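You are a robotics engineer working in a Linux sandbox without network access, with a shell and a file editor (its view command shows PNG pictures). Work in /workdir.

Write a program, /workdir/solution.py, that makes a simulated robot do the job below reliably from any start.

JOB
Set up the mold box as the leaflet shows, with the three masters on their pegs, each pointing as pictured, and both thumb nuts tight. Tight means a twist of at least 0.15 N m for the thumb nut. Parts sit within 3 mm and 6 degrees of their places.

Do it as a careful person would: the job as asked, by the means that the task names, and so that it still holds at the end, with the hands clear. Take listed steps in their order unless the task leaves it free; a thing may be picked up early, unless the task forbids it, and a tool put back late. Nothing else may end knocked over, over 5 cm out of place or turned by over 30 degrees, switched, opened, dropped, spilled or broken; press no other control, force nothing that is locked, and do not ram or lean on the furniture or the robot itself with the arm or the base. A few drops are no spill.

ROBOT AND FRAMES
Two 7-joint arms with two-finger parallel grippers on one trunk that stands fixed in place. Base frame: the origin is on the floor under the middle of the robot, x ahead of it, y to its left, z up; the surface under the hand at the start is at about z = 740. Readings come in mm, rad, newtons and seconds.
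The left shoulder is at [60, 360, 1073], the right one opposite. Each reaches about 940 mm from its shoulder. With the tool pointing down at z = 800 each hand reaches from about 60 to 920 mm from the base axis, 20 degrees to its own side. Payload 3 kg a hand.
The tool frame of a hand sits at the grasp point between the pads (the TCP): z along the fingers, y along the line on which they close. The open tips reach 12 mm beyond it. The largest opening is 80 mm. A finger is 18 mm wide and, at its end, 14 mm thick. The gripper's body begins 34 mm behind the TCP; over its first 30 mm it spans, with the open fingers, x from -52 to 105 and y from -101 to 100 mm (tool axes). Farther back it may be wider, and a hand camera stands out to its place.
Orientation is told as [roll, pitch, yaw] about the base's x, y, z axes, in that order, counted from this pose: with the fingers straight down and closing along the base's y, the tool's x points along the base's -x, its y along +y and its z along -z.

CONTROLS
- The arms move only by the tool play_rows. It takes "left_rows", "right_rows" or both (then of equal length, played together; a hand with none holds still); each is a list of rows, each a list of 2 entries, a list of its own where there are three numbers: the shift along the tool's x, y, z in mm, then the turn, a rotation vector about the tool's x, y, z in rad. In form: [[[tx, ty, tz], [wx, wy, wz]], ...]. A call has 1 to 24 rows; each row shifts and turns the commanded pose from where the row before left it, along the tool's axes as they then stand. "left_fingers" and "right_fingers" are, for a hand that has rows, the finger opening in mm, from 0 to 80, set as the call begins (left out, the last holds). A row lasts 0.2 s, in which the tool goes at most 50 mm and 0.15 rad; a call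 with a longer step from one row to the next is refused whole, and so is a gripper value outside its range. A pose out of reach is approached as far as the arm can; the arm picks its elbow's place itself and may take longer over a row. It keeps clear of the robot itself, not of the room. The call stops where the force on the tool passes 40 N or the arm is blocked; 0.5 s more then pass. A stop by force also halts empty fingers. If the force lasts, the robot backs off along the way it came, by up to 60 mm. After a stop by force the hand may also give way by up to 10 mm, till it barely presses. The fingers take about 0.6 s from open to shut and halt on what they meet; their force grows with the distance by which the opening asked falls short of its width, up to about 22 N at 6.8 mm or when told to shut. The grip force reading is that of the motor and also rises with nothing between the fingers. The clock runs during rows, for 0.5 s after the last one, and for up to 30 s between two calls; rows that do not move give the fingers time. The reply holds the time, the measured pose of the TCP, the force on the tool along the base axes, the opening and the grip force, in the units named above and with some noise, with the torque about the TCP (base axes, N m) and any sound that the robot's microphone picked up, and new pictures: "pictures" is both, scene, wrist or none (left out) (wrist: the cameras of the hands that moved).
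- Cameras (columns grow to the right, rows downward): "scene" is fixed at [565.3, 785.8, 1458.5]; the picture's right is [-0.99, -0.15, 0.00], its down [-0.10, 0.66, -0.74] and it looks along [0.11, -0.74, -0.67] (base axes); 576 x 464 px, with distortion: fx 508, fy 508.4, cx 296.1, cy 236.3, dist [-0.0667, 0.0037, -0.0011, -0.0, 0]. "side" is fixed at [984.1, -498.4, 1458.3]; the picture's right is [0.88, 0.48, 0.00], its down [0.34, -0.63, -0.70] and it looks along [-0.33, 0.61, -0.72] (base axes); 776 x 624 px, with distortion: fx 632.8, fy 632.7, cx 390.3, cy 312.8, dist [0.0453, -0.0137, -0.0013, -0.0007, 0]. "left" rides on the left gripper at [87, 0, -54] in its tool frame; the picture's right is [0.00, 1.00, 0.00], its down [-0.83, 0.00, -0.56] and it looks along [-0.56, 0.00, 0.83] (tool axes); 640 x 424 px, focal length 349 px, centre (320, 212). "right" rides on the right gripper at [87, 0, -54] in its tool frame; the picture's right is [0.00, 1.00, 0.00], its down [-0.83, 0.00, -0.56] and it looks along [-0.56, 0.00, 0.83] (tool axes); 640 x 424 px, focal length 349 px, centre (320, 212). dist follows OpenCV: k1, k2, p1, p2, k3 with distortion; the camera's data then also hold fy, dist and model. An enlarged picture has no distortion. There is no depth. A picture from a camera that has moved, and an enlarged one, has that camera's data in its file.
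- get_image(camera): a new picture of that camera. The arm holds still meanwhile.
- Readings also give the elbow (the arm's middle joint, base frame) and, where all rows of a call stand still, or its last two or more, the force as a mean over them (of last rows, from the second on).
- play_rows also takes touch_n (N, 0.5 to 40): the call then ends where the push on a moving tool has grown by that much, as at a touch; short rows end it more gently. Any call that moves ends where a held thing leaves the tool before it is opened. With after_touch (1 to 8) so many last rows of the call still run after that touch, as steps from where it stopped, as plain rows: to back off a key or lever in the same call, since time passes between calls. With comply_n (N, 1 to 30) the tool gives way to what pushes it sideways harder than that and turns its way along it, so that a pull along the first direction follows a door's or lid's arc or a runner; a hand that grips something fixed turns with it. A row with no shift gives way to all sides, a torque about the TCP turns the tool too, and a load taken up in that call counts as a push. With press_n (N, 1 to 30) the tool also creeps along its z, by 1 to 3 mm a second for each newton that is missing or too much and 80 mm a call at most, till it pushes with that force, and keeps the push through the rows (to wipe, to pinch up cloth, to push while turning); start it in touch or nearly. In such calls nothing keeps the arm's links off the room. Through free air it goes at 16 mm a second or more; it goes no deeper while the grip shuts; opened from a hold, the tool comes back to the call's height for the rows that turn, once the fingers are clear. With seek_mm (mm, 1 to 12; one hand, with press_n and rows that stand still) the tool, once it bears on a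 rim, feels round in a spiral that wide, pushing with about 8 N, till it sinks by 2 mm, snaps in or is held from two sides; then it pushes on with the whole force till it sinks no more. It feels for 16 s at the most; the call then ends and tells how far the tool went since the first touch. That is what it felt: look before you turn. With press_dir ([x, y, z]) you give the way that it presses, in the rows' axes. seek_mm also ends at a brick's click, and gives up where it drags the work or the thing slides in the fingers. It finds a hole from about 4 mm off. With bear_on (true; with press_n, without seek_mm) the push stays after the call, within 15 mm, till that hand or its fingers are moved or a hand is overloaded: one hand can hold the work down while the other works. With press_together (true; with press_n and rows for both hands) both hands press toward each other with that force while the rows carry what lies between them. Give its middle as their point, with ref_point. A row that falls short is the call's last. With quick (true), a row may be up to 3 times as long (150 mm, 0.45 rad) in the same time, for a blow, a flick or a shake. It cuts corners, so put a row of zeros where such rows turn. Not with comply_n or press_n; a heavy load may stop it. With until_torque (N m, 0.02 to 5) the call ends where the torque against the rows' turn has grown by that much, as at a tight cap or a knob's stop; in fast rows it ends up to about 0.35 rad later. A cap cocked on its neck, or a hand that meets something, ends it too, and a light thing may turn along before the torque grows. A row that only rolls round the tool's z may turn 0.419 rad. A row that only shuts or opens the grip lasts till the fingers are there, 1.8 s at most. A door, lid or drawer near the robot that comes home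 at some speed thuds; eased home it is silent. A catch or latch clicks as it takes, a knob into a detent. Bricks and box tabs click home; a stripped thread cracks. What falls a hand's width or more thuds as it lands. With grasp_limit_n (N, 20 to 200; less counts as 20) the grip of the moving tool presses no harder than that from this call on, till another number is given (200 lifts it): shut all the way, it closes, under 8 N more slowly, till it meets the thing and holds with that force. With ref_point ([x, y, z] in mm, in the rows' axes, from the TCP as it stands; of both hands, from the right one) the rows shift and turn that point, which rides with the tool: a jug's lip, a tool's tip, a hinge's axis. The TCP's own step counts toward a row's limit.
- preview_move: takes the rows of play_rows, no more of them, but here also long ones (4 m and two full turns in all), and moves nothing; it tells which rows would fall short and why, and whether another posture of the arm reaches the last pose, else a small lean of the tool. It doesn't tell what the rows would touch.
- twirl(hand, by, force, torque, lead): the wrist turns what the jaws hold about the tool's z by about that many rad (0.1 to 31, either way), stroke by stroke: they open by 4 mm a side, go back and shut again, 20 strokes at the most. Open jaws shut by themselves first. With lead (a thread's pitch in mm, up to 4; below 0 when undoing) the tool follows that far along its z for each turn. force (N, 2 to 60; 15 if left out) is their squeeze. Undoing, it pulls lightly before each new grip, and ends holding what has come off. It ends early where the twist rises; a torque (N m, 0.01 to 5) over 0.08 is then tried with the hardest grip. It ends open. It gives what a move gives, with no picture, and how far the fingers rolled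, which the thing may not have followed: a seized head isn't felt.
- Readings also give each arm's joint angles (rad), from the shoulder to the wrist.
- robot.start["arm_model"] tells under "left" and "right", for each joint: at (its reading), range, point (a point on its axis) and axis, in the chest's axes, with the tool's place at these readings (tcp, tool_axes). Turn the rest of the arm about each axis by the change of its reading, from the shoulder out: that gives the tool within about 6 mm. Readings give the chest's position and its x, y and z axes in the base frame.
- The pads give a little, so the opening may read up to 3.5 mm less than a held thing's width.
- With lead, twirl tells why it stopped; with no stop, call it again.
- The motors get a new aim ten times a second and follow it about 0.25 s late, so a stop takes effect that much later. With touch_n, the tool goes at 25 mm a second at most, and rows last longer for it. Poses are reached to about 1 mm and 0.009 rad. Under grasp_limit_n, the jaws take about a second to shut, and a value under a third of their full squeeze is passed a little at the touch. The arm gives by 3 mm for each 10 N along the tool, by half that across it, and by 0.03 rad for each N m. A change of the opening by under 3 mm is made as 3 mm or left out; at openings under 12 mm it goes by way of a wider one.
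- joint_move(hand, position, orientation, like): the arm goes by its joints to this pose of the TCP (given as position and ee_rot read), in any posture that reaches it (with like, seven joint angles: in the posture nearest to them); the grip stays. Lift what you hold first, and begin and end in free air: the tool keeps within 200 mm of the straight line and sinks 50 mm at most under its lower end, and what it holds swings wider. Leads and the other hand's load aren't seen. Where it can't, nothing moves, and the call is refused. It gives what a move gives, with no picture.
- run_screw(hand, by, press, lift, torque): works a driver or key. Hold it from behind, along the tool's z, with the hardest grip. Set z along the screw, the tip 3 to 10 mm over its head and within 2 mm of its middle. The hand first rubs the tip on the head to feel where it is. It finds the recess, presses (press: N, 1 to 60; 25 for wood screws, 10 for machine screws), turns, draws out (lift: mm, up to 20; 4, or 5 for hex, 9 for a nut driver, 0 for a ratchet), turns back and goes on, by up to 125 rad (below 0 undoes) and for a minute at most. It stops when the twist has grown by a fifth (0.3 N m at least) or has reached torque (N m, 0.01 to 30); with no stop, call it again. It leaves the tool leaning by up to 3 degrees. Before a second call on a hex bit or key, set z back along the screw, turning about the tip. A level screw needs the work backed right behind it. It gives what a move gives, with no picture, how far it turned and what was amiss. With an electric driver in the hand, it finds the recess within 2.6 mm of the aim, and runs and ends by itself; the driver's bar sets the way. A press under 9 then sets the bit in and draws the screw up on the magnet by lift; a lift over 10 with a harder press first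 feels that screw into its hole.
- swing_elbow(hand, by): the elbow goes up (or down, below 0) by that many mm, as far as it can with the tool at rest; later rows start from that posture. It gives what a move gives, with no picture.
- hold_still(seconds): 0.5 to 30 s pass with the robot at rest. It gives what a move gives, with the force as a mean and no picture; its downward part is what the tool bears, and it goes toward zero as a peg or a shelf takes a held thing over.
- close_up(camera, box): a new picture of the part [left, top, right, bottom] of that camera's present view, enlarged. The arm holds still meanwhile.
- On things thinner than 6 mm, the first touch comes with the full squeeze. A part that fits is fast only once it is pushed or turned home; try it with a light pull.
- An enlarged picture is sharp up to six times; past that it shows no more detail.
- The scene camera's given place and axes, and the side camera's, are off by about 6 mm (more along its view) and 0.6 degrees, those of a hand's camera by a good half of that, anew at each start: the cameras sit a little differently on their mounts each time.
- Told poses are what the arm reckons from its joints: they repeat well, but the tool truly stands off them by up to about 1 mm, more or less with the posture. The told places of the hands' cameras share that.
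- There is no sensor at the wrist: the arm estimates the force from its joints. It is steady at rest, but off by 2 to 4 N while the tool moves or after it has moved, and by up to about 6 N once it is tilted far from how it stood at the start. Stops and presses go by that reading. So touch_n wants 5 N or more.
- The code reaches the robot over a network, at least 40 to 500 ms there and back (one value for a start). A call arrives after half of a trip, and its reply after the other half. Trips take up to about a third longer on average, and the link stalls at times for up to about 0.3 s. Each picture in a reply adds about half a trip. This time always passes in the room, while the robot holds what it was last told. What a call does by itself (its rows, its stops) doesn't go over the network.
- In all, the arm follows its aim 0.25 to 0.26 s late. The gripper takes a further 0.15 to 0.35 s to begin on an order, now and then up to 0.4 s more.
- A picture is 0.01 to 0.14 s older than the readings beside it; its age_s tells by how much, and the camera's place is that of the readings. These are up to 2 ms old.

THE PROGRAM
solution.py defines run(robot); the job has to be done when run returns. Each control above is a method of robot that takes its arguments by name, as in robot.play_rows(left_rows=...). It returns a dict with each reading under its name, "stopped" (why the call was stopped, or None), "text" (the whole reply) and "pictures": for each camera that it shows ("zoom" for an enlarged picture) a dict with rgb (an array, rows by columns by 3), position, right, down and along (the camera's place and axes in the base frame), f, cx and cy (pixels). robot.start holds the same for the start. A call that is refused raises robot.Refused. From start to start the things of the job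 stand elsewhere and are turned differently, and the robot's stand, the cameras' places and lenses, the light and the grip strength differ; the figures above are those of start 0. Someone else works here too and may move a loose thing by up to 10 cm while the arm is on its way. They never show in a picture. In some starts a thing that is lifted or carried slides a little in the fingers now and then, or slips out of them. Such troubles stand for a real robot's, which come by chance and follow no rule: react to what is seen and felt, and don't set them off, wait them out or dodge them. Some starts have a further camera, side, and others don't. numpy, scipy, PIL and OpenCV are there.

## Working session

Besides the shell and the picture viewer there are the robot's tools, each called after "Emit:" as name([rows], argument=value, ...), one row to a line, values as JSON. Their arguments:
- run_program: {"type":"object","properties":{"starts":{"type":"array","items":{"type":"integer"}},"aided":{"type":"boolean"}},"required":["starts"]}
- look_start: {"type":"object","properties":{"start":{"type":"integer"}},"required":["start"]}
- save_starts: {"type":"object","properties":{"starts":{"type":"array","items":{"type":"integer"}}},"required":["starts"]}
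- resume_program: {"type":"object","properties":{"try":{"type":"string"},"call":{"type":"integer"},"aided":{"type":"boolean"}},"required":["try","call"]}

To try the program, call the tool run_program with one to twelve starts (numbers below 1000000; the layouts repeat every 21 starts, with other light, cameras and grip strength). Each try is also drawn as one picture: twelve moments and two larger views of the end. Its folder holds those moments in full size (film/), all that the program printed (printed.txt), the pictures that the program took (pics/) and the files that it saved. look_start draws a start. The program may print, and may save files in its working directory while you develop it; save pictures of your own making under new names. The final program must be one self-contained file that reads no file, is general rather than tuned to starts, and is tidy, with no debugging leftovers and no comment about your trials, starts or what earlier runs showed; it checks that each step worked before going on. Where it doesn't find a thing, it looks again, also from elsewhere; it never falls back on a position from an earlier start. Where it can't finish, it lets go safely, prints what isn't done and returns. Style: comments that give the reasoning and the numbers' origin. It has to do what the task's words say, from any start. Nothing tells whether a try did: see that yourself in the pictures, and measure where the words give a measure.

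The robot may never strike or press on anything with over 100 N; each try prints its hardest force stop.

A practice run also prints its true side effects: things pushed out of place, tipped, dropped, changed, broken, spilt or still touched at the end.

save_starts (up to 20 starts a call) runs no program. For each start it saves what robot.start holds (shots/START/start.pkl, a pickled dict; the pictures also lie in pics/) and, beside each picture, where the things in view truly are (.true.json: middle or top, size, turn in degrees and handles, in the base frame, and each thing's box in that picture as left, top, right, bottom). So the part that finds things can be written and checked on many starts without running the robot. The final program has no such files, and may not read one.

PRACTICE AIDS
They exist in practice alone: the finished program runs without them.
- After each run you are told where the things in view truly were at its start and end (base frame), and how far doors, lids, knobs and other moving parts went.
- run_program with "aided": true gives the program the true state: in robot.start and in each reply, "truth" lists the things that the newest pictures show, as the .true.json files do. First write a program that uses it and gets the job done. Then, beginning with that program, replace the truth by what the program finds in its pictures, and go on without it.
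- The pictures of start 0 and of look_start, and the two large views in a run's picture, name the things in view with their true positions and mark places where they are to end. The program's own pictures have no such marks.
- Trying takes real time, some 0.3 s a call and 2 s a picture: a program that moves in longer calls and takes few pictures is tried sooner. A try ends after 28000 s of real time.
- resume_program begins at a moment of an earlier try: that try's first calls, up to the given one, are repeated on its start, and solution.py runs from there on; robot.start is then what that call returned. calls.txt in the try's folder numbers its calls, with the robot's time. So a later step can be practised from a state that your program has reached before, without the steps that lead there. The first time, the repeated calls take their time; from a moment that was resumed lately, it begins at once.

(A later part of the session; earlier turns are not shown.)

```bash
cd /workdir && ls runs/037_start212 runs/037_start212/film | head -40 && cat runs/037_start215/printed.txt && cat tmp/sum.py | head -40; sed -n 420,700p solution.py
```

```text
runs/037_start212:
calls.txt
film
film.png
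pics
printed.txt
solution.py

runs/037_start212/film:
00_0s.png
01_23s.png
02_97s.png
03_143s.png
04_179s.png
05_226s.png
06_315s.png
07_399s.png
08_495s.png
09_614s.png
10_845s.png
11_986s.png
Trying again: the short wall slipped out of the fingers
Trying again: the long wall slipped out of the fingers
The mold box is set up and both thumb nuts are tight.
"""sum.py RUNPREFIX [pattern]: the noteworthy lines of each log"""
import sys,glob,re
pat=sys.argv[2] if len(sys.argv)>2 else 'SHORT|TROUBLE|CRASH|GAVE|SCORE|hand over|put back| rough|Error'
for d in sorted(glob.glob(f'/workdir/runs/{sys.argv[1]}*'),key=lambda d:int(d.split('start')[-1])):
    try: L=open(d+'/log.txt').read().splitlines()
    except OSError: print(d,'no log'); continue
    s=int(d.split('start')[-1]); c=lambda w:sum(w in l for l in L)
    print(f"== {s} (L{s%21}) {L[-1].split(']')[0][1:]}s aside {c(' aside ')} seek {c(' sought ')} strokes {c(' stroke ')} tight {c(' TIGHT ')} wider {c('base wider')} unwind {c(' unwind ')} {'DONE' if c('] DONE') else 'NOT DONE'}")
    step=''
    for l in L:
        if ' STEP ' in l: step=l.split('STEP ')[1].split(' (')[0]
        if re.search(pat,l) and 'SCORE ok 11' not in l: print('   ',step[:6],l[:190])
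        self.prisms, self.colour = prisms, colour
        self.edges = np.concatenate([p.edges(gap) for p in prisms[:edged]] + list(markings))
        self.corners = np.concatenate([p.corners for p in prisms])

    def hides(self, place, points, eye):
        back = inverse(place)
        points, eye = apply(back, points), apply(back, eye)
        return np.any([p.blocks(points, eye) for p in self.prisms], 0)

    def seen_edges(self, place, view, others=()):
        """Visible edge points: where, along, across (outward on the silhouette), kind.

        The kind is 1 on the silhouette, 0 on a crease, -1 on a marking.
        """
        eye, axes = view.camera[:3, 3], place[:3, :3]
        points = apply(place, self.edges[:, :3])
        ways, first, second = (self.edges[:, k:k + 3] @ axes.T for k in (3, 6, 9))
        sight = unit(eye - points)
        a, b = np.sum(first * sight, 1), np.sum(second * sight, 1)
        rim = (a > 0) != (b > 0)
        across = np.cross(sight, ways)
        pixels, depth = view.project(points)
        # An edge seen end on, or a crease at a face seen edge on, can't be placed.
        keep = ((rim | ((np.minimum(a, b) > 0.1) & (self.edges[:, 12] > 0)))
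                & (np.linalg.norm(across, axis=1) > 0.25) & view.shows(pixels, 3) & (depth > 20))
        flat = np.sum(first * second, 1) > 0.9999
        kind = np.where(rim, 1, np.where(flat, -1, 0))[keep]
        points, ways, outward = points[keep], ways[keep], unit(first + second)[keep]
        across = unit(across[keep])
        across *= np.where(np.sum(across * outward, 1) < 0, -1, 1)[:, None]
        if self.colour:  # a rim in front of the shape's own body has its colour on both sides
            beyond = points + across + 30 * unit(points - eye)
            kind[(kind > 0) & self.hides(place, beyond, eye)] = 0
        hidden = self.hides(place, points + 0.05 * outward, eye)
        for shape, where in others:
            hidden |= shape.hides(where, points + 0.3 * outward, eye)
        return points[~hidden], ways[~hidden], across[~hidden], kind[~hidden]


# ---------------------------------------------------------------------------
# The things of the job. All sizes are measured in rectified hand-camera pictures.
# ---------------------------------------------------------------------------

# The base's frame lies in the middle of its top face: x along its length, FRONT at -y.
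BASE_TOP = TABLE_Z + 16
PEG_PITCH, PEG_HEIGHT = 34.0, 6.3
STUD_X, STUD_HEIGHT = 75.0, 63.0
SHORT_WALL_X, LONG_WALL_Y, GROOVE_DEPTH = 56.0, 36.0, 8.0
WALL_HEIGHT, WALL_THICKNESS = 48.0, 5.0
WALL_TOP = WALL_HEIGHT - GROOVE_DEPTH
BAR_TOP, BAR_SPAN = WALL_TOP + 9.5, 39.5  # a bar's feet begin this far from its middle
TRIANGLE = np.array([(-42, -49), (-36, -60.5), (-30, -49)])
# A prism drawn in x and z: its outline's y becomes z, its height runs along -y.
UPRIGHT = pose(axes=turn((math.pi / 2, 0, 0)))


def mirrored(half):
    """A closed outline from its right half, given from the bottom up."""
    half = np.asarray(half, float)
    return np.r_[half, (half * (-1, 1))[::-1][half[::-1, 0] > 0]]


def block(x0, x1, y0, y1, z0, z1):
    return Prism(rectangle(min(x0, x1), max(x0, x1), min(y0, y1), max(y0, y1)), z0, z1)


def base_shape():
    x, y, w = SHORT_WALL_X, LONG_WALL_Y, 2.9  # half a groove's width at its rim
    quarter = np.array([(x + w, y - w), (90.6, y - w), (90.6, y + w), (x + w, y + w),
                        (x + w, 55.6), (x - w, 55.6), (x - w, y + w)])
    rims = [rectangle(w - x, x - w, w - y, y - w), mirrored(np.r_[(quarter * (1, -1))[::-1], quarter])]
    pegs = [k * PEG_PITCH for k in (-1, 0, 1)]
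    prisms = [block(-102, 102, -68, 68, -16, 0)]
    prisms += [Prism(arc(3.0, (u, 0), count=16), 0, STUD_HEIGHT - 1) for u in (-STUD_X, STUD_X)]
    prisms += [block(u - 2.9, u + 2.9, -2.9, 2.9, 0, PEG_HEIGHT - 1.2) for u in pegs]
    marks = [marking(rim, 0, 3) for rim in rims] + [marking(TRIANGLE, 0, 1.5)]
    marks += [marking(rectangle(u - 2, u + 2, -2, 2), PEG_HEIGHT, 2) for u in pegs]
    return Shape(prisms, 3, None, marks, edged=3)


BASE = base_shape()
# The rack's and the board's frames lie on the table under their middles.
RACK = Shape([block(-105, 105, -105, 105, 0, 14)], 4, "wood")
RACK_SLOTS = (-81, -27, 27, 81)  # short, long, short, long wall; they stand 5 mm up
BOARD = Shape([block(-105, 105, -90, 90, 0, 8)]
              + [block(20, 100, v - 3.8, v + 3.8, 8, 16) for v in (-25, 25)]
              + [Prism(arc(2.5, (-15, v), count=12), 8, 16) for v in (-35, 35)], 4, "wood", edged=1)
# The leaflet's frame lies under the middle of its foot, x to the reader's right. The
# A3 sheet leans back 30 degrees; its drawing "from above" is at 0.451 of full size.
SHEET = pose((0, 0, 5), turn((60 * DEG, 0, 0)))
DRAWING, DRAWING_SCALE = SHEET @ pose((150.5, 64, 0)), 0.451


def leaflet_shape():
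    edge = marking(rectangle(-102, 102, -68, 68) * DRAWING_SCALE, 0, 1.5)
    edge[:, :3] = apply(DRAWING, edge[:, :3])
    for k in (3, 6, 9):
        edge[:, k:k + 3] = edge[:, k:k + 3] @ SHEET[:3, :3].T
    return Shape([Prism(rectangle(-210, 210, 0, 297), -0.5, 0, SHEET)], 6, None, [edge])


LEAFLET = leaflet_shape()
HALF_TURN = pose(axes=about_z(math.pi))


def jaws(closing, approach, centre, depths, cost=0.0, far_side=0.0):
    """Ways to hold a part, as (tool pose in the part's frame, cost).

    The pads close along `closing` at `centre`, with the TCP one of the `depths` short
    of it (the first is the firmest). The hand may lean about the closing line, and may
    have its camera on either side; towards the part's middle that costs `far_side`.
    """
    ways = []
    for sign in (1, -1):
        y, z = sign * np.array(closing, float), np.array(approach, float)
        for lean in range(-90, 90, 6):
            axes = np.c_[np.cross(y, z), y, z] @ turn((0, lean * DEG, 0))
            extra = abs(lean) / 24 + far_side * (axes[0, 0] * centre[0] < 0)
            ways += [(pose(centre - depth * axes[:, 2], axes), cost + extra + 0.6 * k)
                     for k, depth in enumerate(depths)]
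    return ways


def flank_jaws(degrees, centre, depths, cost=0.0, far_side=0.0):
    """Holds by the sides, from the part's top or, if it lies on that, from its underside.
    Those are only shallow, which leaves room for the hand that takes it over."""
    closing = (math.cos(degrees * DEG), math.sin(degrees * DEG), 0)
    return (jaws(closing, (0, 0, -1), centre, depths, cost, far_side)
            + jaws(closing, (0, 0, 1), centre, depths[-1:], cost))


class Kind(Shape):
    """A sort of loose part. Its frame lies in its underside, on its hole's axis.

    `alike` are the turns that leave it the same for the job, `looks` those that
    only its socket tells apart.
    """

    def __init__(self, name, colour, prisms, ways, gap=1.5, markings=(), alike=(), looks=()):
        super().__init__(prisms, gap, colour, markings)
        self.name, self.alike, self.looks = name, [np.eye(4), *alike], [np.eye(4), *looks]
        self.middle = (self.corners.min(0) + self.corners.max(0)) / 2
        self.radius = np.linalg.norm(self.corners - self.middle, axis=1).max()
        self.points = np.r_[self.edges[:, :3], self.corners].astype(np.float32)
        self.holds = self.centred(*(np.array(column) for column in zip(*ways)))
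        self.grips, self.widths, self.costs = self.holds

    def centred(self, grips, costs):
        """Those grips that have some of the part between the pads, moved along their closing
        lines to its middle; with their widths and costs."""
        # The pads are 18 mm wide, and reach from 6 mm behind the TCP to 11 beyond.
        x, y, z = np.moveaxis((self.points - grips[:, None, :3, 3]) @ grips[:, :3, :3], -1, 0)
        between = (np.abs(x) < 9) & (z > -6) & (z < 11)
        low, high = np.where(between, y, 99).min(1), np.where(between, y, -99).max(1)
        grips[:, :3, 3] += grips[:, :3, 1] * ((low + high) / 2)[:, None]
        return [column[high > low] for column in (grips, high - low, costs)]


def master(name, colour, outline, holds, depths=(8, 10.5, 13.5), fold=1):
    """A master is 16 mm high, points along its +y and has a square socket underneath."""
    ways = [way for degrees, y, cost in holds for way in flank_jaws(degrees, (0, y, 8), depths, cost)]
    turns = [pose(axes=about_z(2 * math.pi * k / fold)) for k in range(fold)]
    return Kind(name, colour, [Prism(outline, 0, 16)], ways, 1.5,
                [marking(rectangle(-3.22, 3.22, -3.22, 3.22), 0, 0.8, -1)],
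                looks=turns[1:] + [t @ pose((0, 0, 16), turn((0, math.pi, 0))) for t in turns])


def heart_outline():
    """The classic heart curve, 28 mm wide; the socket is 3.1 mm nearer the tip than its origin."""
    t = np.linspace(0, 2 * math.pi, 40, endpoint=False)
    y = 13 * np.cos(t) - 5 * np.cos(2 * t) - 2 * np.cos(3 * t) - np.cos(4 * t)
    return np.c_[14 * np.sin(t) ** 3, -0.875 * y - 3.1]


def wall(name, colour, length, slot_x, slots_up):
    """Slots go half way through and are chamfered where they open."""
    slot = np.array([(2.85 + 2, 0), (2.85, 2.5), (2.85, 24)])
    half = np.r_[slot * (-1, 1) + (slot_x, 0), slot[::-1] + (slot_x, 0),
                 [(length / 2, 0), (length / 2, WALL_HEIGHT)]]
    if slots_up:
        half = (half * (1, -1) + (0, WALL_HEIGHT))[::-1]
    prism = Prism(mirrored(half), -WALL_THICKNESS / 2, WALL_THICKNESS / 2, UPRIGHT)
    ways = []
    for side in (-1, 1):
        # Held 20 mm off its middle, a wall lets the finger's root pass the stud beside it,
        # and the camera sees its near end.
        for x in (20,) if slots_up else (20, 35):
            ways += flank_jaws(90, (side * x, 0, 24), (22, 25), far_side=1.5)
        # A wall that lies flat can only be taken across its height.
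        for face in (-1, 1):
            for x in (0, length / 2 - 30, length / 2 - 9):
                ways += jaws((0, 0, 1), (0, face, 0), (side * x, 0, 24), (6, 10.5))
    return Kind(name, colour, [prism], ways, 2.5, alike=[HALF_TURN])


def bar():
    """Its z = 0 is the underside of its body; the feet reach 4.5 mm lower."""
    prism = Prism(mirrored([(BAR_SPAN, 0), (42, -4.5), (52, -4.5), (52, 9.5)]), -10, 10, UPRIGHT)
    ways = []
    for x in (-28, -14, 0, 14, 28):
        ways += flank_jaws(90, (x, 0, 4.75), (6.5, 9, 12), abs(x) / 28)
        ways += [way for face in (-1, 1) for way in jaws((0, 0, 1), (0, face, 0), (x, 0, 4.75), (9,))]
    return Kind("clamp bar", "black", [prism], ways, 2,
                [marking(arc(3.6), 9.5, 1), marking(arc(3.6), 0, 1, -1)], alike=[HALF_TURN])


# The masters' holds: closing direction, where along their y, and a cost for the less steady.
HEART = master("heart", "red", heart_outline(), [(90, 0, 0), (0, -6.5, 0.3), (45, -4, 0.6), (135, -4, 0.6)])
STAR = master("star", "yellow", arc(1, start=90, end=450, count=10) * np.tile([[14.5], [8.7]], (5, 1)),
              [(90 + 72 * k, 0, 0) for k in range(5)], (11.5, 13.5), fold=5)
DROP = master("drop", "blue", np.r_[arc(11.4, (0, -2.35), 146.2, 393.8, 24), [(0, 18.15)]],
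              [(0, -2.35, 0.2), (34, -2.35, 0), (146, -2.35, 0), (90, 0, 0.8)])
MASTERS = (HEART, STAR, DROP)
SHORT_WALL = wall("short wall", "white", 110, LONG_WALL_Y, True)
LONG_WALL = wall("long wall", "teal", 180, SHORT_WALL_X, False)
WALLS = (SHORT_WALL, LONG_WALL)
BAR = bar()
NUT = Kind("thumb nut", "yellow", [Prism(arc(12.5), 5, 14), Prism(arc(7, count=20), 0, 5)],
           [way for a in range(0, 180, 15) for way in flank_jaws(a, (0, 0, 9.5), (6, 8.5, 11))],
           1.5, [marking(arc(4.1), 14, 1), marking(arc(4.1), 0, 1, -1)],
           alike=[pose(axes=about_z(a * DEG)) for a in range(30, 360, 30)])


def finger_prisms(opening):
    """The fingers as the hand's own camera has them in its way (tool frame)."""
    half = opening / 2
    profile = np.array([(0, 12), (0, -6.5), (7, -6.5), (11, -22), (11, -36), (27, -36),
                        (27, -20), (14.5, -6), (14.5, 12)]) + (half, 0)
    across = pose(axes=np.array([[0, 1, 0], [0, 0, 1], [1, 0, 0.0]]).T)
    return [Prism(profile, -9.3, 9.3, across), Prism((profile * (-1, 1))[::-1], -9.3, 9.3, across)]


def fingers_in(view):
    if view.opening is None:
        return []
    if "fingers" not in view.cache:
        view.cache["fingers"] = [(Shape(finger_prisms(view.opening), 30), view.tool)]
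    return view.cache["fingers"]


def pad_lines(opening):
    """The black pads' sharpest lines: the seam to the white finger, the tip, the back edge.

    Returns them as a shape, and for each of its points the way into the black.
    """
    rows, inward, facing = [], [], np.tile((0.85, 0, -0.53), 2)
    for side in (-1, 1):
        for a, b, way in (((8.8, 9.42, -4.5), (8.8, 9.42, 7.5), (0, -side, 0)),
                          ((8.8, 2, 9.25), (8.8, 8, 9.25), (0, 0, -1)),
                          ((-8.8, 2, -5.7), (-8.8, 6, -5.7), (0, 0, 1))):
            points = (np.linspace(a, b, 8) + (0, opening / 2, 0)) * (1, side, 1)
            rows += [np.r_[p, unit(points[1] - points[0]), facing, 1] for p in points]
            inward += [way] * 8
    return Shape([block(0, 1, 0, 1, -200, -199)], 9, None, [np.array(rows)], edged=0), np.array(inward)


# ---------------------------------------------------------------------------
# Colours, taken against the table's own, which cancels light, cast and exposure
# ---------------------------------------------------------------------------

# Ranges of hue (degrees), saturation and brightness, from samples of each material.
COLOURS = {
    "red": ((-28, 12), (0.40, 9), (0.12, 9)),
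    "orange": ((8, 30), (0.45, 9), (0.45, 9)),
    "yellow": ((30, 64), (0.53, 9), (0.12, 9)),
    "teal": ((155, 203), (0.33, 9), (0.10, 9)),
    "blue": ((207, 250), (0.42, 9), (0.15, 9)),
    "table": ((-99, 999), (-1, 0.12), (0.8, 9)),
    "wood": ((18, 52), (0.16, 0.55), (0.45, 9)),
    "white": ((180, 275), (0.06, 0.3), (0.62, 9)),
    "dark": ((-99, 999), (-1, 0.42), (-1, 0.62)),
    "black": ((-99, 999), (-1, 0.45), (-1, 0.45)),
}


def table_colour(rgb, guess):
    """The median of the pixels that are about the table's guessed colour."""
    ratios = np.log((rgb.reshape(-1, 3) + 1) / guess)
    level = ratios.mean(1, keepdims=True)
    like = (np.abs(ratios - level).max(1) < 0.06) & (np.abs(level[:, 0]) < 0.6)
    return np.median(rgb.reshape(-1, 3)[like], 0) if like.mean() > 0.03 else guess
```

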